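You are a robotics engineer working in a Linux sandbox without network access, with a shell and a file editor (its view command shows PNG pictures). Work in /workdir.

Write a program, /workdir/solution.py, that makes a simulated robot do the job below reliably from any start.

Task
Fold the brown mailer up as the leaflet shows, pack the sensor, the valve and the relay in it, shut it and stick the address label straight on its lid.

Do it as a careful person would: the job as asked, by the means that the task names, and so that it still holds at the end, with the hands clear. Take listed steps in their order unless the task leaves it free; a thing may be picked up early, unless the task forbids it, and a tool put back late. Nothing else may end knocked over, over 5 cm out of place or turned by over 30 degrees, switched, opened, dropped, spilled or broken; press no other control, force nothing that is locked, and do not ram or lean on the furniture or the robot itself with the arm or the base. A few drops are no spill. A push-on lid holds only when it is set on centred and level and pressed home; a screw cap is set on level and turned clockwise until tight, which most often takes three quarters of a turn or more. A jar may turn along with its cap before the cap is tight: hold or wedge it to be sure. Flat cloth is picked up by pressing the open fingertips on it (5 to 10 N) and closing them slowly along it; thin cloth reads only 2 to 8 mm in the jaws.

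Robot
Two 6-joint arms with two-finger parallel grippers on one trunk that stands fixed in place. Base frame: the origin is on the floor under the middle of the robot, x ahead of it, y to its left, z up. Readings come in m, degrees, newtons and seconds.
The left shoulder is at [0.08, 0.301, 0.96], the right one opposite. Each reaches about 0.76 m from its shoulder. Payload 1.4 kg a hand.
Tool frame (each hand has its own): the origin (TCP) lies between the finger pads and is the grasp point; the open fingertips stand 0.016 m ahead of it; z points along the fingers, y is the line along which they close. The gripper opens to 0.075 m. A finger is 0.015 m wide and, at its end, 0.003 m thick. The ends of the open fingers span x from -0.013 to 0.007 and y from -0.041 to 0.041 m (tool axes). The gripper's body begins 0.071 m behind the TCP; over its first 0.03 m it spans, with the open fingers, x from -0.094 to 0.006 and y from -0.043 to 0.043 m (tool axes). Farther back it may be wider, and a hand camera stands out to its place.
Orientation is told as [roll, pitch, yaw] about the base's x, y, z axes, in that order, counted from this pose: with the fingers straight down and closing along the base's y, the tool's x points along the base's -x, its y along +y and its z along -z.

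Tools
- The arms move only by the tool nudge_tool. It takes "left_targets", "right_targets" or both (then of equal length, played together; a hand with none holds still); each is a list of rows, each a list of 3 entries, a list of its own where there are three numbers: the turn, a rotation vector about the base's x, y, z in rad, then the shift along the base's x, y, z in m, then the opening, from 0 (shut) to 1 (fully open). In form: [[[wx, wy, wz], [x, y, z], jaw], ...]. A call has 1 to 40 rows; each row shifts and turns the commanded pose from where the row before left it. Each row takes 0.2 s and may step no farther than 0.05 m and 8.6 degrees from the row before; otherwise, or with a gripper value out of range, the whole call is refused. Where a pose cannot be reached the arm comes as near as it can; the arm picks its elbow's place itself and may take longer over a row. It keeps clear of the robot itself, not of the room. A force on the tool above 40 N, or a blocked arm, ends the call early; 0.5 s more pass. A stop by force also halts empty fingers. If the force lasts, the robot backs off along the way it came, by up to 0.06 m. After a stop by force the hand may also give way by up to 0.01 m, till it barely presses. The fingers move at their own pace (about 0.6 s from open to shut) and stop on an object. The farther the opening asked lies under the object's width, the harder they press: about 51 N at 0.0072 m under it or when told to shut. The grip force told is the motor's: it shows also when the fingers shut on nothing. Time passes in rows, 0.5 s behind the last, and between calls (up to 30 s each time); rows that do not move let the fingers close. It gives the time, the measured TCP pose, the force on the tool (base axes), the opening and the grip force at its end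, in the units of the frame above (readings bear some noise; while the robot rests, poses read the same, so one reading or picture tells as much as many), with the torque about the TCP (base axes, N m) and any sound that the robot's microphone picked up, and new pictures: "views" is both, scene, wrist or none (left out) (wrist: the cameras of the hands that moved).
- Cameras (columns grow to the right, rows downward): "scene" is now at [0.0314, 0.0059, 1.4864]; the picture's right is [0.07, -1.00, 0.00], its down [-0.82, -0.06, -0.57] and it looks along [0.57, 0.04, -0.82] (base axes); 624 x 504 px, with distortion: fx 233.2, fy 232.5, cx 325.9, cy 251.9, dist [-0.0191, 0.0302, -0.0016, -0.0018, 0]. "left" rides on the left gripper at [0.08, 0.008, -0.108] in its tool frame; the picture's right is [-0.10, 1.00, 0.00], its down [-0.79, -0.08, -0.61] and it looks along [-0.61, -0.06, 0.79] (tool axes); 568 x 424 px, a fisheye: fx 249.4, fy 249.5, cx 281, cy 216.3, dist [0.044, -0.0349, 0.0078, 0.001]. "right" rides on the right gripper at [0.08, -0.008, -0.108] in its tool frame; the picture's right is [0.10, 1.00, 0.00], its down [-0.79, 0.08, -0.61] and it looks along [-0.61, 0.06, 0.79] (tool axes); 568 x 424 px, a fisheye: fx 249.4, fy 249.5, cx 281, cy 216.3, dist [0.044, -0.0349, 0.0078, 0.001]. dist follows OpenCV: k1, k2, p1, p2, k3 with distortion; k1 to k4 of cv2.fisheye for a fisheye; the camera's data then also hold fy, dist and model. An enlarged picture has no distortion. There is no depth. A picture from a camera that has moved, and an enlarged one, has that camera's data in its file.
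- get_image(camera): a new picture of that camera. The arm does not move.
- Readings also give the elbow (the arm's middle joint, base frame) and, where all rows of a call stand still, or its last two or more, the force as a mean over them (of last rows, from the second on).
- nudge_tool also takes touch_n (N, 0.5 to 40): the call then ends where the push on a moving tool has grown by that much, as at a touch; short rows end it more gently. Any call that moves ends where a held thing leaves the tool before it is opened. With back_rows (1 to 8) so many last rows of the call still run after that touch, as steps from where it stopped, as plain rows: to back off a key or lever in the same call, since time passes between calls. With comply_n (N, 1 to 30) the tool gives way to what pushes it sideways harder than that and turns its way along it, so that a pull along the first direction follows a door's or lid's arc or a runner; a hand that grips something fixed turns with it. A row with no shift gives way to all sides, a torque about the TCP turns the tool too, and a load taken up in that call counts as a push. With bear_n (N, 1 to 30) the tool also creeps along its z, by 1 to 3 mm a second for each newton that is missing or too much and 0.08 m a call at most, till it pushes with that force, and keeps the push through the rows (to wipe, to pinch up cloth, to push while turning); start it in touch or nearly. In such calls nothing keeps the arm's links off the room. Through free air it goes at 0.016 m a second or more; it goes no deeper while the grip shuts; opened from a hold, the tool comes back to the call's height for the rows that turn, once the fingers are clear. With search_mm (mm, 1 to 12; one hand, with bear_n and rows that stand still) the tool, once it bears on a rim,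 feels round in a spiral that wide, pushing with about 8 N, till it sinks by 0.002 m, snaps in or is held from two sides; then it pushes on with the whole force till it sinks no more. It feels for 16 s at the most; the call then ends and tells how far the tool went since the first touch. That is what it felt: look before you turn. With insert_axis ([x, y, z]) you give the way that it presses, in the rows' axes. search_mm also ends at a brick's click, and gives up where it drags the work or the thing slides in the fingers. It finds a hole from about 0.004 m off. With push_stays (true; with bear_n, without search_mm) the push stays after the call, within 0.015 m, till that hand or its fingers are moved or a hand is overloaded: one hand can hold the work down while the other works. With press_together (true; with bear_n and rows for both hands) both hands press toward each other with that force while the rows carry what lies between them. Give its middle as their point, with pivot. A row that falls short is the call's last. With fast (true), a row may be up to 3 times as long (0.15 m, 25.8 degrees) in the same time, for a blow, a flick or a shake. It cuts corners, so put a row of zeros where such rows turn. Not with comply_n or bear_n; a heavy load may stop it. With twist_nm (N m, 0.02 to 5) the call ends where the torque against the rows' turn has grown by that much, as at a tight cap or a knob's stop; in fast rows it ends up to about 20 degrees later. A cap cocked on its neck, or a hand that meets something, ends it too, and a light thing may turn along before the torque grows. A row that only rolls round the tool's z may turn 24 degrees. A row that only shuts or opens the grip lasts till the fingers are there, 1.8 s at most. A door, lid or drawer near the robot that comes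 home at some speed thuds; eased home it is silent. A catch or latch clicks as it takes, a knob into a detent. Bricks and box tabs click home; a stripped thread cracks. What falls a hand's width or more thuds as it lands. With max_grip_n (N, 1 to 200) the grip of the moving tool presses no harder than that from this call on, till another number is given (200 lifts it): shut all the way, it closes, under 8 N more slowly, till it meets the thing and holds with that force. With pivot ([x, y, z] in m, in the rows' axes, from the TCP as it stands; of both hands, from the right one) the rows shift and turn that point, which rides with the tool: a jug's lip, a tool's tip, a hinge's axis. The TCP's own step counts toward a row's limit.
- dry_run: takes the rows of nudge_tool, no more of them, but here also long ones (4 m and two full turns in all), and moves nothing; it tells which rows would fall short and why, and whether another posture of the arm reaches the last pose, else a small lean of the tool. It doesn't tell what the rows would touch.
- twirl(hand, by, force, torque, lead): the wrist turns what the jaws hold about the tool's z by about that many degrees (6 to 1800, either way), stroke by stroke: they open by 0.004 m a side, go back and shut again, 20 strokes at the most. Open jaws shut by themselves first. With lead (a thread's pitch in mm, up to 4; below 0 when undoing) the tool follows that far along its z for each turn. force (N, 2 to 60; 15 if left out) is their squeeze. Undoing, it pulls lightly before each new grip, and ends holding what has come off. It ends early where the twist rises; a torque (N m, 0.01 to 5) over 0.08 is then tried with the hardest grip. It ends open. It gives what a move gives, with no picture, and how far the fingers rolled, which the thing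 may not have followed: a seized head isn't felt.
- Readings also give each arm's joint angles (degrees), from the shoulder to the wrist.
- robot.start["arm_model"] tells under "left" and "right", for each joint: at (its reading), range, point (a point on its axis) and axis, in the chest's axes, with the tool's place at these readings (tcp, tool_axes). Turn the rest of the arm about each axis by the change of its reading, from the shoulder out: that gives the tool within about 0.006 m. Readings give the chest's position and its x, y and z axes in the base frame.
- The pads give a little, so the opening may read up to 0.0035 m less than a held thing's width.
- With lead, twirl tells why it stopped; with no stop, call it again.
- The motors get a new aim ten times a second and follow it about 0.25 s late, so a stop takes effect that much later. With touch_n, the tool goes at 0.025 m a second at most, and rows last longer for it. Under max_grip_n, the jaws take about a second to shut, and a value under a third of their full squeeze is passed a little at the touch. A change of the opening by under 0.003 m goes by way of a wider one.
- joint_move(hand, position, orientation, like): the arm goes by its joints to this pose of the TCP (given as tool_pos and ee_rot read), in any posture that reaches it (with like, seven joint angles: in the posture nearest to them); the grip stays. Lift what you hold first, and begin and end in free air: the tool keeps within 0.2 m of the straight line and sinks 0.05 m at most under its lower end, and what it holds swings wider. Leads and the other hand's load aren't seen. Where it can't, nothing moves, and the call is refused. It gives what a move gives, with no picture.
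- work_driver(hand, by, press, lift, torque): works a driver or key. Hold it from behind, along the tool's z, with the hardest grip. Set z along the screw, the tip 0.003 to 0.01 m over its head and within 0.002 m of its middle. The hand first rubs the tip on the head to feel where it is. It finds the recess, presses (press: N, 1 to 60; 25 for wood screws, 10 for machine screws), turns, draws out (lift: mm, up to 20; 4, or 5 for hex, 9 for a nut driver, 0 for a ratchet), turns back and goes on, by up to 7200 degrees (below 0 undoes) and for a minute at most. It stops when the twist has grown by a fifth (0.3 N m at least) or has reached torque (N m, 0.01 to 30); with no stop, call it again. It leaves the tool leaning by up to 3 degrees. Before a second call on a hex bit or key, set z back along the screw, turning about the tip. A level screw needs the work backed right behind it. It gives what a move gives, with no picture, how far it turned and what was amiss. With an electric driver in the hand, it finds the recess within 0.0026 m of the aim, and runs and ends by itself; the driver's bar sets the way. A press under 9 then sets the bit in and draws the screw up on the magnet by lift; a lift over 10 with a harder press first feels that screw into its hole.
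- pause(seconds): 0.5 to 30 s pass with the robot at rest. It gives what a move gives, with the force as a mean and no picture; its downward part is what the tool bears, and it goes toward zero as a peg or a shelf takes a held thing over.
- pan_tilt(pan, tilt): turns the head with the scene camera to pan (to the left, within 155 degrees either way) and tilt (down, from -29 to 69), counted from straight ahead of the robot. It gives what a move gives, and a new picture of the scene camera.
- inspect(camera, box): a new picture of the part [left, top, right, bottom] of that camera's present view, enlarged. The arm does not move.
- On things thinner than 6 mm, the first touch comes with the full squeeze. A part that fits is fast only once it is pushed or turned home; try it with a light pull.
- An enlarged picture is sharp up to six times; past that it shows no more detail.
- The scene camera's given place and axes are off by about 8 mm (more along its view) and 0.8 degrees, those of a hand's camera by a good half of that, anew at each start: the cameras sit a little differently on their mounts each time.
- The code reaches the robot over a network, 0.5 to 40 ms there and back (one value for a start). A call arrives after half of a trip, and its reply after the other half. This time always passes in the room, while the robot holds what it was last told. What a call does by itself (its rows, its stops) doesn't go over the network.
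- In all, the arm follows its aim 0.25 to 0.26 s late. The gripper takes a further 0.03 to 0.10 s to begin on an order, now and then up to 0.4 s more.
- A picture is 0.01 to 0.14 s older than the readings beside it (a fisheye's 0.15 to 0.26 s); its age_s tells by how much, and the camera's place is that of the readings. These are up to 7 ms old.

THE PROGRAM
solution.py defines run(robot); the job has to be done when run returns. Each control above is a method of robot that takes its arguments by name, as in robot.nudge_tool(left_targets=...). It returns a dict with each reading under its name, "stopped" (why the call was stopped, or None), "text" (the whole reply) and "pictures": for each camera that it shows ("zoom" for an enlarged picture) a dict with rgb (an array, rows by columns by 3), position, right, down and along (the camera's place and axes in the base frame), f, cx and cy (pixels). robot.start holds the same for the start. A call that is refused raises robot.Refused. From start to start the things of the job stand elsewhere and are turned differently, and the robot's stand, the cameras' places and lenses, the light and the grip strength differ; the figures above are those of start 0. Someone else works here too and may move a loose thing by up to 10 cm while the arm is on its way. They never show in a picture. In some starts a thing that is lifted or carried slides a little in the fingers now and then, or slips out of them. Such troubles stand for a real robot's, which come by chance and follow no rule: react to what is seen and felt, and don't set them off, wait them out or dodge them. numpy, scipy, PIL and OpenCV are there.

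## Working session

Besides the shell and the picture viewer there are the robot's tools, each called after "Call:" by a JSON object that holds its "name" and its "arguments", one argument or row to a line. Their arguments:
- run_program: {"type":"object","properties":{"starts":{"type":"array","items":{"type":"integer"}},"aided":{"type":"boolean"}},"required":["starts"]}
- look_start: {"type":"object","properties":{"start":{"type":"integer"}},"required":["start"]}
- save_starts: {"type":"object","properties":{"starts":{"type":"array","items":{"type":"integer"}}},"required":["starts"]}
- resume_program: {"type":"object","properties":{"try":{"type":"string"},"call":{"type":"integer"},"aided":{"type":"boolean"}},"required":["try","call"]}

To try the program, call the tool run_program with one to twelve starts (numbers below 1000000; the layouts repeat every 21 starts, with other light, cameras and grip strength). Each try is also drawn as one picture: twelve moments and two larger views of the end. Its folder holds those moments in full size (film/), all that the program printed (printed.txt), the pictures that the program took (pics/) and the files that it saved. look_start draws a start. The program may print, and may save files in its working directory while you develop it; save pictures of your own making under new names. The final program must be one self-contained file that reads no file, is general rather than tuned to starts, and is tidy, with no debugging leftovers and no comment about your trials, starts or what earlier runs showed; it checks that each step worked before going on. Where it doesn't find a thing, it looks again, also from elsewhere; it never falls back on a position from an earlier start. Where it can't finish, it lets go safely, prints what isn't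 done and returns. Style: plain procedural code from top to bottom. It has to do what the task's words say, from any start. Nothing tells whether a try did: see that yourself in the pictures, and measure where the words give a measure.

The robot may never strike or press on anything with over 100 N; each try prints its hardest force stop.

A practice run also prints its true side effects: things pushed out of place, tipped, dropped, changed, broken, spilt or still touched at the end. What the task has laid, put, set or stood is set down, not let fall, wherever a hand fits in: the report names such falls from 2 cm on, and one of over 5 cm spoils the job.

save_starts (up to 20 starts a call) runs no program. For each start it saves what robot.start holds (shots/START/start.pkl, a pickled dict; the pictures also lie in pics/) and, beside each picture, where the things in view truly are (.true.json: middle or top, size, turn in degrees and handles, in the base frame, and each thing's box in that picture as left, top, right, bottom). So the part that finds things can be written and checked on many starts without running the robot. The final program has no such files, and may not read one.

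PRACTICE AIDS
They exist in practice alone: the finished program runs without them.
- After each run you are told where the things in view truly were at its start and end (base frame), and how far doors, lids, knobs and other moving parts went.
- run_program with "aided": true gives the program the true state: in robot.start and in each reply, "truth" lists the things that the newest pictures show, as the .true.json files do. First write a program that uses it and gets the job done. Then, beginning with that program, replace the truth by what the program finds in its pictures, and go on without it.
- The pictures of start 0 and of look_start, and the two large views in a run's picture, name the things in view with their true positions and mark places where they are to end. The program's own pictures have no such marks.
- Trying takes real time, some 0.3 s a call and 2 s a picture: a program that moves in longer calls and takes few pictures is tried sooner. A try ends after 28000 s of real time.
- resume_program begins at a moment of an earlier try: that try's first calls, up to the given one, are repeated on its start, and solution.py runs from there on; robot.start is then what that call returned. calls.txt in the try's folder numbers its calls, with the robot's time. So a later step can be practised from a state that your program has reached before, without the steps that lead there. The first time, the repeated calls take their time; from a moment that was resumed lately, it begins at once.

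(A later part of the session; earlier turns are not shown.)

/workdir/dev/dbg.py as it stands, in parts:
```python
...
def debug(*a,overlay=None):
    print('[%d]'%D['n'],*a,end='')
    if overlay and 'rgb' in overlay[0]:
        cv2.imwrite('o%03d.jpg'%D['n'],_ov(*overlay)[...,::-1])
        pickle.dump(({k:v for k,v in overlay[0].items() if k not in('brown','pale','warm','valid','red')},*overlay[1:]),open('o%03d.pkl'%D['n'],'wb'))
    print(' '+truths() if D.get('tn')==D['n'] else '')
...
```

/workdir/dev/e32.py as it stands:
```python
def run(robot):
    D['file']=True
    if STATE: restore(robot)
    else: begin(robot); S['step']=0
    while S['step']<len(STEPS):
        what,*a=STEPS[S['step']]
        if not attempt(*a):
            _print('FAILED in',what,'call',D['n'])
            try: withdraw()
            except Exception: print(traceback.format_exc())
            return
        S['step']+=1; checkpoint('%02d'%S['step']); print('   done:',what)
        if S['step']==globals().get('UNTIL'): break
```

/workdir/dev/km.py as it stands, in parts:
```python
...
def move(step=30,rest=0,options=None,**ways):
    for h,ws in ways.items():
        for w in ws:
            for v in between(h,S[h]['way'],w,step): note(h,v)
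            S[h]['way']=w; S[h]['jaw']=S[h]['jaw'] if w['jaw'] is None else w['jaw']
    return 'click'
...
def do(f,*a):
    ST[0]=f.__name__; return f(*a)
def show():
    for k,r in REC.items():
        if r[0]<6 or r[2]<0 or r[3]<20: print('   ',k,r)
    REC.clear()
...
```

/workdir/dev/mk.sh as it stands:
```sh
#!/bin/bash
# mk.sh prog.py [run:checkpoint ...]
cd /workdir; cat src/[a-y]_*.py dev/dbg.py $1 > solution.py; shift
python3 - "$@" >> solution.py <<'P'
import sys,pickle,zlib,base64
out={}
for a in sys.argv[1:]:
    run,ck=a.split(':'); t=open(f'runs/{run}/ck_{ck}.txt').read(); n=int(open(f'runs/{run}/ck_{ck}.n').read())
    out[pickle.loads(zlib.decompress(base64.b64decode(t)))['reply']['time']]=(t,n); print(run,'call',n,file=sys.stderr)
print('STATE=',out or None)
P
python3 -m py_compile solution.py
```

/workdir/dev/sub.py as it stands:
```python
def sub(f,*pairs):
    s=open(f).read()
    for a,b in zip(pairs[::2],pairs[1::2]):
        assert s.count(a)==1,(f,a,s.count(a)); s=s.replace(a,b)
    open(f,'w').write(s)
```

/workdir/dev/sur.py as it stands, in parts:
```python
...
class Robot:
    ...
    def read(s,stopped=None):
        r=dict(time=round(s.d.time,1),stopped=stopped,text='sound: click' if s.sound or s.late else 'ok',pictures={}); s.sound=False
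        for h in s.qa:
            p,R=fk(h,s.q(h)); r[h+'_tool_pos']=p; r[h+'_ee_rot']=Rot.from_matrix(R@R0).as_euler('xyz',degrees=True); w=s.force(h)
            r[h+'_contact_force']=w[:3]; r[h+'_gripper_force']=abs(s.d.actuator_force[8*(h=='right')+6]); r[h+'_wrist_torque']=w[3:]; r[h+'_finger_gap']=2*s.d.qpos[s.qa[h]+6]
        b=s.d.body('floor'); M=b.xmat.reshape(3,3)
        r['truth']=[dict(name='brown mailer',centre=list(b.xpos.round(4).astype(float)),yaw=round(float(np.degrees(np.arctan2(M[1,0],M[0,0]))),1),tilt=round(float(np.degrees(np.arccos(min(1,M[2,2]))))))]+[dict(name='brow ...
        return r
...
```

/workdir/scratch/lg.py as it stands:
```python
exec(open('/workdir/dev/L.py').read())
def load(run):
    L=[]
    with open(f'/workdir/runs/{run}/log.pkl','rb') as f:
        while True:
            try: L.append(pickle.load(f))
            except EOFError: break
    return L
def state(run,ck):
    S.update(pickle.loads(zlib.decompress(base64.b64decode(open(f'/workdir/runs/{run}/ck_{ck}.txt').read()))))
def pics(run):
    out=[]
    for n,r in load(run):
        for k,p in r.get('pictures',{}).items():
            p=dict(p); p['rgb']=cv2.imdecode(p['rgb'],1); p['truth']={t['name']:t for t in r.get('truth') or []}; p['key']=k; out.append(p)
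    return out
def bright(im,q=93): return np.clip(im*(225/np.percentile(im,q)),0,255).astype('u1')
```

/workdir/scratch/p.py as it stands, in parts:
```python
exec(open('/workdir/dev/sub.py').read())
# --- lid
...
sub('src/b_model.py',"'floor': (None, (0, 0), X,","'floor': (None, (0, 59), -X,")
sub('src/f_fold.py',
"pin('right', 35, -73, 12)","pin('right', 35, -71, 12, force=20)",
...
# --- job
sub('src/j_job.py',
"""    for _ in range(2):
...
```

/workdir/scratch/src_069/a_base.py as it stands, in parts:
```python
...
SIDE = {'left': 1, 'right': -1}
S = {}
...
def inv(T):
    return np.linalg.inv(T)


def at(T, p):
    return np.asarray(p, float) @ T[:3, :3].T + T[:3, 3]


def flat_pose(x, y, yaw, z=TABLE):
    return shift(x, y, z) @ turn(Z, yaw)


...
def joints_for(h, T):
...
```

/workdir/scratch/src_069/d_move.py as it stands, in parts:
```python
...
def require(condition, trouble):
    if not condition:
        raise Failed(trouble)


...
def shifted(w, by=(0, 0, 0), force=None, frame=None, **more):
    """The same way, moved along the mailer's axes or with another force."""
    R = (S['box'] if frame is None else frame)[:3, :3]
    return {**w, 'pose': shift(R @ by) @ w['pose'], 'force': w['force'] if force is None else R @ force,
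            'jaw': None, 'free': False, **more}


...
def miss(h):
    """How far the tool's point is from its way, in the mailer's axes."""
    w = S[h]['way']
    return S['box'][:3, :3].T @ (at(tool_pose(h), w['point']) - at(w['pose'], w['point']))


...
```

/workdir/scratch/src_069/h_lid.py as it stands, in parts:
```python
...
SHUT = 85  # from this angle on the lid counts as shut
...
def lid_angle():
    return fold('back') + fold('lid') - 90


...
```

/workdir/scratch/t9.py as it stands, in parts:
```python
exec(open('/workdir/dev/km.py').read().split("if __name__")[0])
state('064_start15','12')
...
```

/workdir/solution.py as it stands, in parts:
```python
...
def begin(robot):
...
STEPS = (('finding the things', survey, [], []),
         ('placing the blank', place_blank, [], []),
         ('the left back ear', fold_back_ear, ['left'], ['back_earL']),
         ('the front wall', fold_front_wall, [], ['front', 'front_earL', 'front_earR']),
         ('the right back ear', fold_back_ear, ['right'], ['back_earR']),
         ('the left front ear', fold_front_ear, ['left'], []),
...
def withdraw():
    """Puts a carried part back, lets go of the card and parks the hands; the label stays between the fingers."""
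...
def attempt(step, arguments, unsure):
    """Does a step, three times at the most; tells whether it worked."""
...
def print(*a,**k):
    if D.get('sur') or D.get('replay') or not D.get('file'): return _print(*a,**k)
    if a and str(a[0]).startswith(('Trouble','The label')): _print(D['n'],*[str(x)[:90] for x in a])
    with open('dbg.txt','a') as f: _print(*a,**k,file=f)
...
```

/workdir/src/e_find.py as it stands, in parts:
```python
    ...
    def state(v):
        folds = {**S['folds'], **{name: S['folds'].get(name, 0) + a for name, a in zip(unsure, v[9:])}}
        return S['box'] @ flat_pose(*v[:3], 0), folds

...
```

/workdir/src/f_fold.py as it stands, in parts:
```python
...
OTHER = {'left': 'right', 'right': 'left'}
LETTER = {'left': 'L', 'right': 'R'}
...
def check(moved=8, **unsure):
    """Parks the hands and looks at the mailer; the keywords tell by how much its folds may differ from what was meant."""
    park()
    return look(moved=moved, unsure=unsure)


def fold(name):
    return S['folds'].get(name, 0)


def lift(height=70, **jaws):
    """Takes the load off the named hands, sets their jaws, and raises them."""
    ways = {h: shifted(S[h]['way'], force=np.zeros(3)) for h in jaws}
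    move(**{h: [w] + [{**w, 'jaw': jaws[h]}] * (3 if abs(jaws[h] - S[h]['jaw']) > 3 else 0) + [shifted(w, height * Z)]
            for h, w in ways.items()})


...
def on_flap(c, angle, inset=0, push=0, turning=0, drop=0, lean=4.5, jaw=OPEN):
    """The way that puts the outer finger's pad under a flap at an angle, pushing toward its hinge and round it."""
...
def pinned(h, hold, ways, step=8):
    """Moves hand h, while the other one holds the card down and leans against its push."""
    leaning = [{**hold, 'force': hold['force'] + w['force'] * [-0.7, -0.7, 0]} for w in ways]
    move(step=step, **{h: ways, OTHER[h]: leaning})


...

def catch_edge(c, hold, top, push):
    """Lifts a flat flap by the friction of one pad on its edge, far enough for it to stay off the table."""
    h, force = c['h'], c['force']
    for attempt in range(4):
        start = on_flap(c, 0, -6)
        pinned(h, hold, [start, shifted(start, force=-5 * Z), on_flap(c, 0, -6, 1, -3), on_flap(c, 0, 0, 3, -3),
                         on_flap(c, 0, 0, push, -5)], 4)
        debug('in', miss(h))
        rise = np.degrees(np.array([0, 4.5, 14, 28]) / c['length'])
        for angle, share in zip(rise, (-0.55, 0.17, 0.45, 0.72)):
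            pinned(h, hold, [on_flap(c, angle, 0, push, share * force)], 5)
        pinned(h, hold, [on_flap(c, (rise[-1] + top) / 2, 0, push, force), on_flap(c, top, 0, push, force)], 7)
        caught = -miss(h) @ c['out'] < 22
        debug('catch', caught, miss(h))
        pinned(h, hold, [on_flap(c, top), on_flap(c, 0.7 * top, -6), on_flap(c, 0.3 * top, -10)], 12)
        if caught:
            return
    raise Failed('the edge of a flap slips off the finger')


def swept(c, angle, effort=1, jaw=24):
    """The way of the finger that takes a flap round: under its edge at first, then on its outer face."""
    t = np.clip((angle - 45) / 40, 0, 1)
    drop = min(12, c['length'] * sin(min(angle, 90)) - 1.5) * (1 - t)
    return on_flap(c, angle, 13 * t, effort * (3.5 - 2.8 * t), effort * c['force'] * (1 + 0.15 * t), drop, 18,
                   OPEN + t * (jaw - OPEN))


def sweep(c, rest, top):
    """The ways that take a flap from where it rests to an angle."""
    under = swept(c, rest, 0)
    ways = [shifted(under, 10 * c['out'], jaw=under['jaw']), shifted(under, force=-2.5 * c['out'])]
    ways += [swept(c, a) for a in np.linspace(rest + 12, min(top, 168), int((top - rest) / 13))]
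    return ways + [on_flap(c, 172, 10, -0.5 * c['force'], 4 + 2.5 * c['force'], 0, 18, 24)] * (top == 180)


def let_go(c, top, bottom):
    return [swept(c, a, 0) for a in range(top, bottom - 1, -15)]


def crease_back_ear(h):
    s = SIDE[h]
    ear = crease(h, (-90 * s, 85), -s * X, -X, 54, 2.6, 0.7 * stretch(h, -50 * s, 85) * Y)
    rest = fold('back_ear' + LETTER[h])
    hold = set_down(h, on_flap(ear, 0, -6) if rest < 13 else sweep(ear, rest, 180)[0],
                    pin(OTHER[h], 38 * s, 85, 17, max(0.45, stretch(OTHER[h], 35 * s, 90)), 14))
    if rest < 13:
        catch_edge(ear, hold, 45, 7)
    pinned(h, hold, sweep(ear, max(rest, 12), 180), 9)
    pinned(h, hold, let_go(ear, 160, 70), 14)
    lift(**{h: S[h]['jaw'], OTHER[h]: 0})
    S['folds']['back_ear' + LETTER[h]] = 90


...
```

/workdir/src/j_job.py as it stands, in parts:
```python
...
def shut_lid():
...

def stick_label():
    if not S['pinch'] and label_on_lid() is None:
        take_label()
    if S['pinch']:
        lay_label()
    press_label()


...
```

```bash
cd /workdir; python3 - <<'E'
exec(open('/workdir/dev/sub.py').read())
s=open('src/f_fold.py').read()
a=s.index('def catch_edge('); b=s.index('def swept(')
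s=s[:a]+'''def catch_edge(c, hold):
    """Lifts a flat flap by the friction of one pad on its edge, far enough for it to stay off the table."""
    h, force, start = c['h'], c['force'], on_flap(c, 0, -6)
    pinned(h, hold, [start, shifted(start, force=-5 * Z), on_flap(c, 0, -6, 1, -3), on_flap(c, 0, 0, 3, -3), on_flap(c, 0, 0, 7, -5)], 4)
    debug('in', miss(h))
    for angle, share in ((0, -0.55), (5, 0.17), (15, 0.45), (30, 0.72)):
        pinned(h, hold, [on_flap(c, angle, 0, 7, share * force)], 5)
    pinned(h, hold, [on_flap(c, 40, 0, 7, force), on_flap(c, 50, 0, 7, force)], 7)
    debug('catch', miss(h))
    pinned(h, hold, [on_flap(c, 50), on_flap(c, 35, -6), on_flap(c, 15, -10)], 12)


'''+s[b:]
open('src/f_fold.py','w').write(s)
sub('src/f_fold.py',
"""def crease_back_ear(h):
    s = SIDE[h]
""","""def crease_back_ear(h):
    \"\"\"Gets a back ear off the table or, where it is so already, folds it over.\"\"\"
    s = SIDE[h]
""",
"""        catch_edge(ear, hold, 45, 7)
    pinned(h, hold, sweep(ear, max(rest, 12), 180), 9)
    pinned(h, hold, let_go(ear, 160, 70), 14)
    lift(**{h: S[h]['jaw'], OTHER[h]: 0})
    S['folds']['back_ear' + LETTER[h]] = 90
""","""        catch_edge(ear, hold)
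    else:
        pinned(h, hold, sweep(ear, rest, 180), 9)
        pinned(h, hold, let_go(ear, 160, 70), 14)
    lift(**{h: S[h]['jaw'], OTHER[h]: 0})
    S['folds']['back_ear' + LETTER[h]] = 20 if rest < 13 else 90
""")
sub('src/j_job.py',
"""    crease_back_ear(h)
    check(**{'back_ear' + LETTER[h]: 35})
    require(fold('back_ear' + LETTER[h]) > 70, 'a back ear does not stay up')
""","""    name = 'back_ear' + LETTER[h]
    for _ in range(4):
        if fold(name) < 75:
            crease_back_ear(h)
            check(**{name: 30})
    require(fold(name) >= 75, 'a back ear does not stay up')
""",
"""def stick_label():
""","""def stick_label():
    if not S['pinch'] and lid_angle() <= SHUT:
        shut_lid()
""")
E
sed -n '/\[8[0-9]\]/,/\[9[5-9]\]/p' runs/069_start35/dbg.txt | cut -c1-200 | head; python3 dev/hands.py 069_start35 01 86 92 | cut -c1-200; awk '/CHECKPOINT 20/{p=1} p' runs/069_start23/dbg.txt | cut -c1-120;  python3 dev/hands.py 069_start23 20 523 530 | cut -c1-200; sed -n '/^def gripping/,/^def pack/p' src/g_parts.py
```

```text
[81] look  [13.7 -1.6 14.3] {} 0.97 |  box[15. -1.  2.] y14 t0
[87] look  [29.5  3.6 26.4] {} 0.97 |  box[29.  5.  2.] y26 t0
  ! 90 ['stopped in row 8 (right hand): the force on the tool passed its limit at 40 N (the readings are from after the stop); the commanded pose is now the measured one']
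  ! 91 ['stopped in row 3 (right hand): the force on the tool passed its limit at 40 N (the readings are from after the stop); the commanded pose is now the measured one']
[95] look  [23.4  6.6 22. ] {} 0.96 |  box[24.  9.  2.] y22 t0
[ 445.32 -108.97] [-0.61  1.13 -1.52  2.42 -0.9  -2.91] [-1.   -0.95  1.13 -0.67 -2.01  0.44]
86 ([227.0, 489.0, 204.0], [2.0, -1.0, 1.0], [-21, 0, 110, 69, 91, -18]) ([-328.0, -86.0, 205.0], [2.0, -2.0, 1.0], [-20, 1, 108, 72, 93, -21]) [0] 
88 ([70.0, 152.0, 24.0], [-1.0, -0.0, 1.0], [33, 48, 83, 48, 91, 53]) ([-9.0, -25.0, 23.0], [-1.0, -0.0, 0.0], [23, 54, 72, 52, 92, 4]) [0] 
89 ([72.0, 147.0, 1.0], [1.0, -2.0, 12.0], [33, 51, 84, 44, 91, 53]) ([-4.0, -27.0, 5.0], [2.0, -2.0, 12.0], [23, 56, 73, 48, 92, 4]) [0] 
90 ([103.0, 136.0, 3.0], [2.0, -2.0, 3.0], [31, 52, 79, 43, 91, 36]) ([-18.0, -10.0, 9.0], [-3.0, 1.0, 1.0], [23, 53, 79, 48, 92, 17]) [0] stopped in row 8 (right hand):
91 ([109.0, 133.0, 3.0], [0.0, -1.0, 1.0], [30, 53, 78, 42, 91, 33]) ([-23.0, -6.0, 6.0], [-3.0, 2.0, 1.0], [23, 52, 81, 46, 92, 20]) [0] stopped in row 3 (right hand):
92 ([121.0, 126.0, 2.0], [-4.0, 6.0, 7.0], [30, 53, 77, 40, 91, 19]) ([-42.0, 26.0, 5.0], [3.0, -4.0, 8.0], [25, 47, 92, 42, 92, 39]) [0] 
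CHECKPOINT 20 call 506 t 929.8
   done: taking the label
[507] look  [-0.1 -0.  -0. ] {} 0.55 | Rwalltop=89 Rfrontear=90 Router=90 Rinner=91 Rlidwing=91 lid=98 tuckflap=81 front
[511]  r at [ 16.   -0.9 137.7] miss [-2.3  2.1  1.4] rot [-0.4 -1.3 -0.4] F [ 3.  -1.9  0.1] gap 0.0 grip 58
[513] look left [-0.5 -1.   0.1] [ 0.2 -0.1 -0.8 -0.2 -0.2  0.3] 0.85 | lid=98 Rwalltop=89 tuckflap=81 front=84 Rlidwing
[513] label [430.9   2.8 850.9] -2.0 [ 7.4  3.8  1.7 -0.6 -0.1 -2. ] 46 | lid=98 Rwalltop=89 tuckflap=81 front=84 Rlidwi
[513] in hand [-2.3  6.3 -4.3] [-1.   0.5  0. ] (array([ 13.4,  22.8, 111. ]), 0.0, 46) | lid=98 Rwalltop=89 tuckflap=81
[515]  r at [ 16.3 -29.8  81.8] miss [-4.8  1.5  1.8] rot [-0.2 -0.4 -0.5] F [-0.1  0.6  1.7] gap 0.0 grip 58
[516] laid | lid=97 tuckflap=81 front=84 Rwalltop=89 Rfrontear=90 Rlidwing=91 Rinner=91 Router=90 Lwalltop=87 back=84 Rb
  ! 528 ['stopped in row 31 (right hand): the force on the tool passed its limit at 40 N (the readings are from after th
[536] lid 88.0 | Lwalltop=87 Llidwing=92 Louter=90 Linner=92 Lfrontear=90 Lbackear=90 lid=98 tuckflap=81 front=84 back=8
[538] look left [ 0.5  0.4 -0.3] [-0.6  0.8 -0.3 -1.4 -0.8  0.7] 0.94 | Lwalltop=87 Llidwing=92 Louter=90 Linner=92 Lfro
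[538] lid 87.7492528642324 85.62926088030538 85.0 | Lwalltop=87 Llidwing=92 Louter=90 Linner=92 Lfrontear=90 Lbackear=90
[540] look  [-0.2  1.5 -0.1] {} 0.79 | Lwalltop=87 Lfrontear=90 Louter=90 Linner=92 Llidwing=92 Rwalltop=89 Rfrontear=90
[541] label [408.6  -1.  808. ] -0.3 [-5.6  0.7  0.   0.  -0.  -0.7] 64 | Lwalltop=87 Lfrontear=90 Louter=90 Linner=92 L
[542] end | Lwalltop=87 Lfrontear=90 Louter=90 Linner=92 Llidwing=92 Rwalltop=89 Rfrontear=90 Lbackear=90 Router=90 Rinn
[542] (array([17., -0., 65.]), 0.0, 2) | Lwalltop=87 Lfrontear=90 Louter=90 Linner=92 Llidwing=92 Rwalltop=89 Rfrontear=
The label lies 6 mm and 0.7 degrees off its place.
CHECKPOINT 21 call 542 t 1014.4
   done: sticking the label on
[409.15  16.04] [ 0.7  -1.38  1.76 -3.5   0.85  0.55] [ 0.32 -0.09 -0.01 -1.45  0.18 -3.58]
523 ([-91.0, -29.0, 67.0], [0.0, -3.0, 20.0], [12, 24, 126, 6, 54, 16]) ([23.0, -66.0, 131.0], [-1.0, 0.0, -2.0], [67, 25, 114, 18, 135, -30]) [84] 
524 ([-91.0, -29.0, 67.0], [-1.0, -1.0, 18.0], [12, 25, 126, 6, 54, 16]) ([27.0, -7.0, 72.0], [-1.0, 1.0, 1.0], [41, 41, 82, 46, 102, 43]) [84] 
525 ([-91.0, -29.0, 67.0], [1.0, -0.0, 19.0], [12, 25, 126, 6, 54, 16]) ([14.0, 2.0, 77.0], [1.0, -1.0, -0.0], [42, 41, 82, 44, 102, 43]) [84] 
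526 ([-91.0, -29.0, 67.0], [-1.0, -0.0, 18.0], [12, 25, 126, 6, 54, 16]) ([14.0, 4.0, 78.0], [-1.0, 1.0, -0.0], [42, 41, 82, 44, 102, 43]) [84] 
527 ([-91.0, -29.0, 67.0], [-0.0, 0.0, 19.0], [13, 25, 126, 6, 54, 16]) ([17.0, 0.0, 76.0], [-3.0, 3.0, 0.0], [42, 41, 82, 45, 102, 43]) [84] 
528 ([-89.0, -29.0, 69.0], [-2.0, 0.0, 4.0], [12, 25, 126, 6, 53, 17]) ([14.0, 39.0, 70.0], [-1.0, -2.0, 3.0], [39, 49, 71, 48, 101, 40]) [84] stopped in row 31 (right hand)
529 ([-90.0, -29.0, 66.0], [-1.0, -1.0, 22.0], [12, 24, 127, 3, 53, 17]) ([17.0, 2.0, 77.0], [2.0, -3.0, -1.0], [42, 41, 83, 43, 103, 43]) [84] 
530 ([-90.0, -29.0, 66.0], [-2.0, -0.0, 21.0], [12, 24, 127, 3, 53, 17]) ([18.0, -16.0, 68.0], [-0.0, 1.0, 6.0], [43, 40, 86, 42, 103, 44]) [84] 
def gripping(pose, slant, up=0, **more):
    """The way of fingers that have a part between them; they slant along its x axis."""
    return aim([0, 0, GRIP + up], [sin(slant), 0, -cos(slant)], Y, [0, 0, 8], frame=pose, **more)


def unhindered(h, ways):
    """Whether a hand passes these ways clear of the standing box, the feeder, the leaflet and what stands beside the table."""
    path = [ways[0]] + [w for a, b in zip(ways, ways[1:]) for w in between(h, a, {**b, 'free': True}, 45)]
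    points = np.vstack([at(w['pose'], HAND) for w in path])
    x, y, z = at(inv(S['box']), points).T
    near_box = (abs(x) < 105) & (abs(y) < 72) & (z < 85) | (abs(x) < 150) & (y > 50) & (y < 110) & (z < 260)
    crowded = (S['room'][cell(points)] < 6) & (z < np.where(points[:, 0] > S['front'] + 480, 300, 90))
    beside = (points[:, 1] > S['edge'] + 20) & (points[:, 0] > S['front'] + 160) & (z < 260)
    return all(leeway(h, w['pose']) > 4 for w in ways) and not np.any(crowded | beside | near_box & (S['folds'].get('back', 0) > 45))


def route_to(goal, slant):
    """The ways that take a held part over its place; into the box they lead over the left wall."""
    if goal[2, 3] < TABLE + 1:
        return [gripping(goal, slant, 60)]
    level = S['box'] @ flat_pose(0, 0, 90, 0)
    return [gripping(S['box'] @ flat_pose(-215, -10, 90, 0), slant, 90), gripping(level @ shift(0, -at(inv(S['box']), goal[:3, 3])[0], 0), slant, 90)]


def plan_grip(name, goal):
    """The hand, the part's pose as the jaws will turn it, and the slant, with which it can go to a goal; or None."""
    boxed = goal[2, 3] > TABLE + 1
    options = [(abs(skew) + abs(slant - (35 if boxed else 15)) / 2 + 25 * (spin % 180 > 0) + 60 * (h == 'right'), h, spin + skew, slant)
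               for h in (['left'] if boxed else SIDE) for spin in range(0, 360, 90 if name == 'relay' and not boxed else 180)
               for skew in (0, 12, -12, 24, -24) for slant in (range(30, 46, 5) if boxed else range(0, 61, 10))]
    for _, h, spin, slant in sorted(options):
        part = S['parts'][name] @ turn(Z, spin)
        ways = [ready(h), gripping(part, slant, 60), gripping(part, slant), gripping(part, slant, 60)] + route_to(goal, slant)[:1]
        if unhindered(h, ways + [gripping(goal, slant)] * (not boxed)):
            return h, part, slant


def drag_part(name, goal):
    """Drags a part that cannot be gripped toward a goal, with shut fingers on the far half of its top."""
    toward = unit((goal - S['parts'][name])[:3, 3] * [1, 1, 0])
    place = S['parts'][name][:3, 3] - 6 * toward
    length = np.clip(np.linalg.norm(goal[:2, 3] - place[:2]), 40, 110)
    radial = np.degrees(np.arctan2(place[1] - 300, place[0] - 60))
    for swing, slant, roll in itertools.product((0, -25, 25, -50, 50), (30, 40, 50, 57, 64), (0, 60, -60, 90, -90)):
        frame = flat_pose(*place[:2], radial + swing)
        fingers, pull = np.array([sin(slant), 0, -cos(slant)]), frame[:3, :3].T @ toward
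        ways = [aim(along * pull + (PARTS[name][0] + up) * Z, fingers, at(turn(fingers, roll), Y), [6 * cos(roll), 0, 16],
                    force * (0.5 * pull * (along > 0) - Z), frame, jaw=0)
                for along, up, force in ((50, 80, 0), (0, 20, 0), (0, 0, 0), (0, 0, 4), (5, 0, 4), (length, 0, 4), (length, 0, 0), (length + 10, 60, 0))]
        if unhindered('left', [ready('left')] + ways):
            debug('drag', swing, slant, roll)
            travel(left=[ready('left')] + ways[:2])
            settle('left', close=2)
            move(step=10, left=ways[2:4])
            rep('left')
            move(step=10, left=ways[4:])
            travel(left=[ready('left')])
            return
    raise Failed('the %s is out of reach' % name)


def come_over(name, goal):
    """Brings a hand over a part and follows the part if it has moved; returns the grip, or None where there is none."""
    for _ in range(3):
        plan = plan_grip(name, goal)
        if plan is None:
            return None
        h, part, slant = plan
        debug('carry', name, h, slant, round(heading(part)))
        travel(**{h: [ready(h), gripping(part, slant, 60, jaw=OPEN)]})
        seen = see_part(name, without_fingers(h), hand_camera(h), 0.39, part)
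        debug('seen', None if seen is None else ((inv(S['parts'][name]) @ seen)[:2, 3], round(wrap(heading(seen) - heading(S['parts'][name]), 180))))
        if seen is not None and np.linalg.norm((seen - part)[:2, 3]) < 15 and abs(wrap(heading(seen) - heading(S['parts'][name]), 180)) < 25:
            return h, shift(*(seen - part)[:2, 3], 0) @ part, slant
        travel(**{h: [ready(h), parked(h)]})
        find_parts(name)
    plan = plan_grip(name, goal)
    if plan is not None:
        travel(**{plan[0]: [ready(plan[0]), gripping(*plan[1:], 60, jaw=OPEN)]})
    return plan


def lower(h, goal, slant):
    """Lowers a held part onto its place, and tries a little to each side where it lands on something."""
    for aside in (0, 7, -7):
        place = goal @ shift(0, aside, 0)
        move(step=12, **{h: [gripping(place, slant, 30)]})
        settle(h, close=3, tries=2)
        move(step=6, **{h: [gripping(place, slant), gripping(place, slant, force=-Z)]})
        rep(h, 'down')
        if miss(h)[2] < 8:
            break
    move(rest=2, **{h: [gripping(place, slant, jaw=gap(h) + 8)]})
    S['carried'] = None
    move(step=12, **{h: [gripping(place, slant, 25)]})


def carry(name, goal):
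    """Picks a part up and sets it down at a goal; tells whether it got there."""
    plan = come_over(name, goal)
    if plan is None:
        return False
    h, part, slant = plan
    width = PARTS[name][1]
    move(step=12, **{h: [gripping(part, slant, 30, jaw=width + 30), gripping(part, slant, 12)]})
    settle(h, close=3, tries=1)
    move(step=5, **{h: [gripping(part, slant)]})
    move(rest=3, **{h: [gripping(part, slant, jaw=0)]})
    S['carried'] = plan
    rep(h, 'grip')
    move(step=15, **{h: [gripping(part, slant, 60)]})
    route = route_to(goal, slant)
    for passed, w in enumerate(route + [None]):
        if gap(h) < 10:
            S['carried'] = None
            travel(**{h: [S[h]['way']] + route[:passed][::-1] + [ready(h)]})
            return False
        if w:
            travel(**{h: [w]})
    lower(h, goal, slant)
    move(step=15, **{h: route[-1:]})
    travel(**{h: route[::-1] + [ready(h)]})
    return True


def free_place(name, taken):
    """A pose near the left arm, away from the places that are taken."""
    others = [p[:3, 3] for other, p in S['parts'].items() if other != name]
    x, y = np.mgrid[100:900:3, -700:700:3]
    free = ~taken & (S['room'] > 70) & (x > S['front'] + 60) & (y < S['edge'] - 55) & (np.hypot(x - 60, y - 300) < 620)
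    for p in others:
        free &= np.hypot((x - p[0]) / 105, (y - p[1]) / 85) > 1
    if not free.any():
        raise Failed('there is no room for the %s' % name)
    best = np.argmin(np.where(free, np.hypot(x - 520, y - 330), 1e9))
    return flat_pose(x.flat[best], y.flat[best], 0)


def put_aside(name, taken):
    """Sets a part down near the left arm, or drags it closer where there is no grip for that."""
    goal = free_place(name, taken)
    if plan_grip(name, goal) is None:
        drag_part(name, goal)
    else:
        carry(name, goal)


def clear_away(taken):
    """Takes the parts off the places that the blank and the hands need."""
    for _ in range(10):
        name = next((name for name, part in S['parts'].items() if taken[cell(part[:3, 3])]), None)
        if name is None:
            return
        put_aside(name, cv2.dilate(taken.astype(np.uint8), np.ones((7, 7))) > 0)
        park()
        find_parts(*PARTS)
    raise Failed('the parts cannot be cleared away')


def in_box(part):
    x, y, _ = at(inv(S['box']), part[:3, 3])
    return abs(x) < 85 and abs(y) < 58


def pack(name):
```

```bash
cd /workdir; cat > src/z_run.py <<'E'
def run(robot):
    begin(robot)
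    for number, (_, *step) in enumerate(STEPS):
        if not attempt(*step):
            print('Not done:', ', '.join(what for what, *_ in STEPS[number:]))
            try:
                withdraw()
            except Exception as trouble:
                print('The hands are not clear:', trouble)
            return
    print('The mailer is folded, packed, shut and labelled.')
E
cat > dev/final.py <<'E'
"Builds the final solution.py from src, without the debugging calls."
import ast,glob,re,sys
src=''.join(open(f).read() for f in sorted(glob.glob('/workdir/src/[a-z]_*.py')))
DROP={'debug','peek','rep','checkpoint'}
lines=src.split('\n'); tree=ast.parse(src); cut={}
def isdrop(n): return isinstance(n,ast.Expr) and isinstance(n.value,ast.Call) and isinstance(n.value.func,ast.Name) and n.value.func.id in DROP
stmts=[n for n in ast.walk(tree) if isinstance(n,ast.stmt)]
for n in stmts:
    if isdrop(n):
        same=[m for m in stmts if m.lineno==n.lineno and not isdrop(m)]
        assert not same,lines[n.lineno-1]
        for l in range(n.lineno,n.end_lineno+1): cut[l-1]=1
out='\n'.join(l for i,l in enumerate(lines) if i not in cut)
out=re.sub(r'\n{4,}','\n\n\n',out).rstrip()+'\n'
out=open('/workdir/dev/head.txt').read()+out
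tree=ast.parse(out)
names=[n.id for n in ast.walk(tree) if isinstance(n,ast.Name) and isinstance(n.ctx,ast.Load)]
for n in tree.body:
    t=[n.name] if isinstance(n,(ast.FunctionDef,ast.ClassDef)) else [x.id for a in n.targets for x in ast.walk(a) if isinstance(x,ast.Name)] if isinstance(n,ast.Assign) else []
    for x in t:
        if x not in names and x!='run': print('unused',x)
for w in ('truth','traceback','debug','peek','open(','pickle'):
    if w in out: print('LEFT:',w)
long=[i+1 for i,l in enumerate(out.split('\n')) if len(l)>140]
print(len(out.split('\n')),'lines; long:',long)
open(sys.argv[1] if len(sys.argv)>1 else '/workdir/solution.py','w').write(out)
E
cat > dev/head.txt <<'E'
"""Folds the mailer, packs the valve, the relay and the sensor in it, shuts it and sticks the address label on its lid.

The cameras fit a model of the mailer's panels to what they see. That gives its pose, its folds and the true places of the
hands; after each step it tells whether the step has worked. The steps are listed in STEPS, near the end.
"""
E
python3 dev/final.py scratch/final.py; python3 -m pyflakes scratch/final.py 2>&1 | head; dev/mk.sh dev/e32.py; cat dev/km.py | head -50
```

```text
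2322 lines; long: [1405, 1432, 1452, 1673, 1768, 1771, 1783]
python3.13: No module named pyflakes
"kinematic margins of the late steps"
exec(open('/workdir/scratch/lg.py').read())
REC={}; ST=['']
def note(h,w):
    q=joints_for(h,w['pose']); m=margin(h,w['pose']); k=(ST[0],h[0])
    o=np.vstack([chain(h,q)[0][3:5], at(w['pose'],[[88,0,-120],[-96,45,-70],[-96,-45,-70]])])
    bx=min([x-(205 if z<1010 else 185) for x,y,z in o if abs(y)<230]+[99])
    r=REC.setdefault(k,[99,None,99,999])
    if m<r[0]: r[0]=round(m); r[1]=q.round().astype(int).tolist()
    r[2]=min(r[2],round(bx)); r[3]=min(r[3],round(o[:,2].min()-TABLE))
def move(step=30,rest=0,options=None,**ways):
    for h,ws in ways.items():
        for w in ws:
            for v in between(h,S[h]['way'],w,step): note(h,v)
            S[h]['way']=w; S[h]['jaw']=S[h]['jaw'] if w['jaw'] is None else w['jaw']
    return 'click'
def settle(*a,**k): pass
def look(*a,**k): return 0
def peek(*a,**k): pass
def rep(*a,**k): pass
def debug(*a,**k): pass
def miss(h): return np.zeros(3)
def gap(h): return 2
def do(f,*a):
    ST[0]=f.__name__; return f(*a)
def show():
    for k,r in REC.items():
        if r[0]<6 or r[2]<0 or r[3]<20: print('   ',k,r)
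    REC.clear()
if __name__=='__main__':
  for bx,by in((412,15),(430,15),(430,-45),(412,-45),(425,80)):
    state('062_start1','packing'); S['left']['offsets']*=0; S['right']['offsets']*=0
    S['box']=flat_pose(bx,by,-90); print(bx,by)
    do(turn_wings); do(flatten_wing,'left'); do(flatten_wing,'right'); hold=do(hold_rim); do(turn_tuck,hold); do(tip_lid,hold); do(tuck_in,hold); do(press_lid,hold); ST[0]='see'; travel(left=[aim([-125,0,170],X-Z,Y)]); park(); S['pinch']=((0,-1),39,18,0); do(lay_label); park(); S['pinch']=((20,1),30,18,0); do(lay_label)
    show()
```

```bash
cd /workdir; cat > scratch/k1.py <<'E'
__name__='x'
exec(open('/workdir/dev/km.py').read())
def where(h,point=None): return at(inv(S['box'])@S[h]['way']['pose'],S[h]['way']['point'] if point is None else point)
def see_fold(*a): return False
def approach(h,ways): move(step=8,**{h:ways})
_rep=[]
def rep(h,t=''): _rep.append((round(fold('back')),joints_for(h,S[h]['way']['pose']).round().astype(int).tolist()))
for bx,by,h in ((397,0,'right'),(414,0,'right'),(425,0,'right'),(383,-30,'right'),(397,130,'left'),(383,80,'left')):
    state('069_start29','08'); S['left']['offsets']*=0; S['right']['offsets']*=0
    S['box']=flat_pose(bx,by,-90); _rep.clear(); print(bx,by)
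    do(raise_back,h); print('   ',[r[0] for r in _rep]); do(push_front_wall,OTHER[h]); show()
for bx in (443,455):
    state('069_start29','02'); S['left']['offsets']*=0; S['right']['offsets']*=0; S['box']=flat_pose(bx,0,-90); print(bx)
    for h in SIDE: do(crease_back_ear,h); do(crease_back_ear,h)
    do(start_front_crease); do(crease_front); do(crease_front_ear,'left'); do(crease_front_ear,'right'); show()
E
python3 scratch/k1.py 2>&1 | grep -v margin
```

```text
397 0
    [0, 17, 28]
414 0
    [0, 15, 25, 30, 34]
425 0
    [0, 14, 22, 27, 30, 32, 33]
383 -30
    [0, 19, 30]
397 130
    [0, 19, 30]
383 80
    [0, 19, 30]
443
455
```

Call:
{"name": "run_program", "arguments": {
  "starts": [52,56,67,26,44,58,60,45,63,54,48,34],
  "aided": true
}}

```text
start 52: the program ran to its end; ended at 1054 s after 563 calls; force stops 0; side effects: none; picture: runs/070_start52/film.png
truly, at the start (base frame, m): brown mailer middle [0.495, 0.05, 0.741], turned 144.0 degrees; sensor middle [0.477, 0.463, 0.748], turned -39.0 degrees; brown mailer inside top [0.493, 0.046, 0.743], turned 144.0 degrees; valve middle [0.413, 0.331, 0.749], turned 20.0 degrees; relay middle [0.593, 0.321, 0.75], turned 124.0 degrees; address label middle [0.558, -0.38, 0.815], turned -82.0 degrees; brown mailer right lid wing middle [0.302, -0.036, 0.741], turned to -0.0 degrees (shut 90.0, open 0.0); brown mailer lid middle [0.389, -0.098, 0.741], turned to -0.0 degrees (shut 90.0, open 0.0); brown mailer tuck flap middle [0.338, -0.167, 0.741], turned to -0.0 degrees (shut 90.0, open 0.0); brown mailer right inner wall middle [0.335, 0.165, 0.741], turned to -0.0 degrees (shut 90.0, open 0.0); brown mailer right wall top middle [0.364, 0.144, 0.741], turned to -0.0 degrees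 (shut 90.0, open 0.0); brown mailer back wall middle [0.441, -0.025, 0.741], turned to -0.0 degrees (shut 90.0, open 0.0); brown mailer right back ear middle [0.348, 0.045, 0.741], turned to -0.0 degrees (shut 90.0, open 0.0); brown mailer right outer wall middle [0.393, 0.123, 0.741], turned to -0.0 degrees (shut 90.0, open 0.0); brown mailer right front ear middle [0.454, 0.191, 0.741], turned to -0.0 degrees (shut 90.0, open 0.0); brown mailer left lid wing middle [0.474, -0.16, 0.741], turned to 0.0 degrees (shut 90.0, open 0.0)
truly, at the end (base frame, m): brown mailer middle [0.397, -0.014, 0.741], turned -94.0 degrees; address label middle [0.4, -0.04, 0.806], turned -94.0 degrees; brown mailer right wall top middle [0.39, -0.104, 0.807], turned to 87.6 degrees (shut 90.0, open 0.0); brown mailer right front ear middle [0.354, -0.101, 0.775], turned to 89.5 degrees (shut 90.0, open 0.0); brown mailer right outer wall middle [0.39, -0.107, 0.774], turned to 89.5 degrees (shut 90.0, open 0.0); brown mailer right inner wall middle [0.39, -0.1, 0.775], turned to 91.7 degrees (shut 90.0, open 0.0); brown mailer right lid wing middle [0.399, -0.096, 0.78], turned to 91.0 degrees (shut 90.0, open 0.0); brown mailer right back ear middle [0.426, -0.107, 0.775], turned to 89.5 degrees (shut 90.0, open 0.0); label feeder middle [0.595, -0.375, 0.777], turned -82.0 degrees; brown mailer left wall top middle [0.404, 0.076, 0.807], turned to 87.5 degrees (shut 90.0, open 0.0); brown mailer left front ear middle [0.368, 0.078, 0.775], turned to 89.5 degrees (shut 90.0, open 0.0); brown mailer left outer wall middle [0.404, 0.079, 0.774], turned to 89.5 degrees (shut 90.0, open 0.0); brown mailer left inner wall middle [0.404, 0.072, 0.775], turned to 91.8 degrees (shut 90.0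, open 0.0); brown mailer left lid wing middle [0.412, 0.067, 0.78], turned to 89.3 degrees (shut 90.0, open 0.0); brown mailer left back ear middle [0.44, 0.073, 0.775], turned to 89.5 degrees (shut 90.0, open 0.0); brown mailer lid middle [0.405, -0.015, 0.804], turned to 98.1 degrees (shut 90.0, open 0.0)
truly, parts that move: brown mailer right lid wing turns from 90 (shut) to 0 (open) degrees: -0 at the start, -0 to 172 on the way, 91 at the end; brown mailer lid turns from 90 (shut) to 0 (open) degrees: -0 at the start, -23.8 to 98.3 on the way, 98.1 at the end; brown mailer tuck flap turns from 90 (shut) to 0 (open) degrees: -0 at the start, -0 to 115.4 on the way, 80.6 at the end; brown mailer right inner wall turns from 90 (shut) to 0 (open) degrees: -0 at the start, -0.1 to 105.1 on the way, 91.7 at the end; brown mailer right wall top turns from 90 (shut) to 0 (open) degrees: -0 at the start, -0.1 to 91 on the way, 87.6 at the end; brown mailer back wall turns from 90 (shut) to 0 (open) degrees: -0 at the start, -0.2 to 91.2 on the way, 84.2 at the end; brown mailer right back ear turns from 90 (shut) to 0 (open) degrees: -0 at the start, -0 to 172 on the way, 89.5 at the end; brown mailer right outer wall turns from 90 (shut) to 0 (open) degrees: -0 at the start, -0 to 90.4 on the way, 89.5 at the end
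270 Trouble: the front and back walls do not stand up
563 The label lies 9 mm and 0.1 degrees off its place.

start 56: the program ran to its end; ended at 973 s after 508 calls; force stops 0; side effects: none; picture: runs/070_start56/film.png
truly, at the start (base frame, m): brown mailer middle [0.447, -0.108, 0.741], turned 44.0 degrees; sensor middle [0.609, 0.274, 0.748], turned 51.0 degrees; brown mailer inside top [0.444, -0.105, 0.743], turned 44.0 degrees; valve middle [0.401, 0.317, 0.749], turned -56.0 degrees; relay middle [0.31, 0.216, 0.75], turned 101.0 degrees; address label middle [0.462, -0.415, 0.815], turned -70.0 degrees; label feeder middle [0.497, -0.402, 0.777], turned -70.0 degrees; brown mailer left inner wall middle [0.304, -0.244, 0.741], turned to 0.0 degrees (shut 90.0, open 0.0); brown mailer left wall top middle [0.33, -0.22, 0.741], turned to 0.0 degrees (shut 90.0, open 0.0); brown mailer left front ear middle [0.425, -0.253, 0.741], turned to -0.0 degrees (shut 90.0, open 0.0); brown mailer left outer wall middle [0.356, -0.195, 0.741], turned to -0.0 degrees (shut 90.0, open 0.0); brown mailer left back ear middle [0.3, -0.123, 0.741], turned to 0.0 degrees (shut 90.0, open 0.0); brown mailer front wall middle [0.51, -0.174, 0.741], turned to 0.0 degrees (shut 90.0, open 0.0)
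truly, at the end (base frame, m): brown mailer middle [0.395, -0.019, 0.741], turned -88.0 degrees; address label middle [0.398, -0.036, 0.805], turned -87.0 degrees; label feeder middle [0.497, -0.402, 0.777], turned -70.0 degrees; brown mailer right wall top middle [0.398, -0.109, 0.807], turned to 87.6 degrees (shut 90.0, open 0.0); brown mailer right front ear middle [0.365, -0.11, 0.773], turned to 89.5 degrees (shut 90.0, open 0.0); brown mailer right outer wall middle [0.398, -0.112, 0.774], turned to 89.5 degrees (shut 90.0, open 0.0); brown mailer right inner wall middle [0.398, -0.105, 0.775], turned to 91.7 degrees (shut 90.0, open 0.0); brown mailer right lid wing middle [0.407, -0.1, 0.78], turned to 90.5 degrees (shut 90.0, open 0.0); brown mailer left wall top middle [0.392, 0.071, 0.807], turned to 88.7 degrees (shut 90.0, open 0.0); brown mailer left front ear middle [0.359, 0.07, 0.773], turned to 89.5 degrees (shut 90.0, open 0.0); brown mailer right back ear middle [0.434, -0.108, 0.775], turned to 89.5 degrees (shut 90.0, open 0.0); brown mailer left outer wall middle [0.392, 0.075, 0.774], turned to 89.5 degrees (shut 90.0, open 0.0); brown mailer left inner wall middle [0.393, 0.068, 0.775], turned to 90.7 degrees (shut 90.0, open 0.0); brown mailer left lid wing middle [0.401, 0.064, 0.78], turned to 89.3 degrees (shut 90.0, open 0.0); brown mailer left back ear middle [0.428, 0.072, 0.775], turned to 89.5 degrees (shut 90.0, open 0.0); brown mailer front wall middle [0.335, -0.021, 0.774], turned to 88.3 degrees (shut 90.0, open 0.0)
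truly, parts that move: brown mailer left inner wall turns from 90 (shut) to 0 (open) degrees: 0 at the start, 0 to 104.2 on the way, 90.7 at the end; brown mailer left wall top turns from 90 (shut) to 0 (open) degrees: 0 at the start, 0 to 99.3 on the way, 88.7 at the end; brown mailer left front ear turns from 90 (shut) to 0 (open) degrees: -0 at the start, -78.9 to 172 on the way, 89.5 at the end; brown mailer left outer wall turns from 90 (shut) to 0 (open) degrees: -0 at the start, -0 to 90.4 on the way, 89.5 at the end; brown mailer left back ear turns from 90 (shut) to 0 (open) degrees: 0 at the start, 0 to 172 on the way, 89.5 at the end; brown mailer front wall turns from 90 (shut) to 0 (open) degrees: 0 at the start, 0 to 161.7 on the way, 88.3 at the end; brown mailer back wall turns from 90 (shut) to 0 (open) degrees: -0 at the start, -0.4 to 91.2 on the way, 84.3 at the end; brown mailer lid turns from 90 (shut) to 0 (open) degrees: -0 at the start, -24.1 to 98.1 on the way, 98 at the end
508 The label lies 4 mm and 0.7 degrees off its place.

start 67: the program ran to its end; ended at 1017 s after 558 calls; force stops 0; side effects: none; picture: runs/070_start67/film.png
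truly, at the start (base frame, m): brown mailer middle [0.434, -0.101, 0.741], turned -83.0 degrees; sensor middle [0.366, 0.317, 0.748], turned -36.0 degrees; brown mailer inside top [0.437, -0.1, 0.743], turned -83.0 degrees; valve middle [0.311, 0.195, 0.749], turned -79.0 degrees; relay middle [0.608, 0.121, 0.75], turned 1.0 degrees; address label middle [0.576, -0.438, 0.815], turned -63.0 degrees; brown mailer left inner wall middle [0.409, 0.095, 0.741], turned to 0.0 degrees (shut 90.0, open 0.0); brown mailer left wall top middle [0.413, 0.06, 0.741], turned to 0.0 degrees (shut 90.0, open 0.0); brown mailer left front ear middle [0.329, 0.003, 0.741], turned to -0.0 degrees (shut 90.0, open 0.0); brown mailer left outer wall middle [0.418, 0.024, 0.741], turned to -0.0 degrees (shut 90.0, open 0.0); brown mailer left back ear middle [0.508, 0.026, 0.741], turned to 0.0 degrees (shut 90.0, open 0.0); brown mailer front wall middle [0.343, -0.112, 0.741], turned to 0.0 degrees (shut 90.0, open 0.0); brown mailer right inner wall middle [0.458, -0.296, 0.741], turned to 0.0 degrees (shut 90.0, open 0.0); brown mailer back wall middle [0.524, -0.089, 0.741], turned to -0.0 degrees (shut 90.0, open 0.0); brown mailer left lid wing middle [0.601, 0.027, 0.741], turned to 0.0 degrees (shut 90.0, open 0.0); label feeder middle [0.61, -0.42, 0.777], turned -63.0 degrees
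truly, at the end (base frame, m): brown mailer middle [0.377, -0.025, 0.741], turned -87.0 degrees; address label middle [0.385, -0.042, 0.806], turned -87.0 degrees; brown mailer right wall top middle [0.381, -0.116, 0.806], turned to 93.8 degrees (shut 90.0, open 0.0); brown mailer right front ear middle [0.345, -0.117, 0.775], turned to 89.5 degrees (shut 90.0, open 0.0); brown mailer left wall top middle [0.372, 0.065, 0.807], turned to 86.3 degrees (shut 90.0, open 0.0); brown mailer right outer wall middle [0.381, -0.119, 0.774], turned to 89.5 degrees (shut 90.0, open 0.0); brown mailer right inner wall middle [0.381, -0.112, 0.774], turned to 85.6 degrees (shut 90.0, open 0.0); brown mailer left front ear middle [0.337, 0.063, 0.775], turned to 89.5 degrees (shut 90.0, open 0.0); brown mailer right lid wing middle [0.388, -0.106, 0.78], turned to 91.8 degrees (shut 90.0, open 0.0); brown mailer left outer wall middle [0.372, 0.068, 0.774], turned to 89.5 degrees (shut 90.0, open 0.0); brown mailer left inner wall middle [0.373, 0.061, 0.775], turned to 93.0 degrees (shut 90.0, open 0.0); brown mailer right back ear middle [0.416, -0.114, 0.775], turned to 89.5 degrees (shut 90.0, open 0.0); brown mailer left lid wing middle [0.381, 0.057, 0.78], turned to 89.2 degrees (shut 90.0, open 0.0); brown mailer left back ear middle [0.408, 0.066, 0.775], turned to 89.5 degrees (shut 90.0, open 0.0); label feeder middle [0.61, -0.42, 0.777], turned -62.0 degrees; brown mailer front wall middle [0.315, -0.028, 0.774], turned to 85.2 degrees (shut 90.0, open 0.0)
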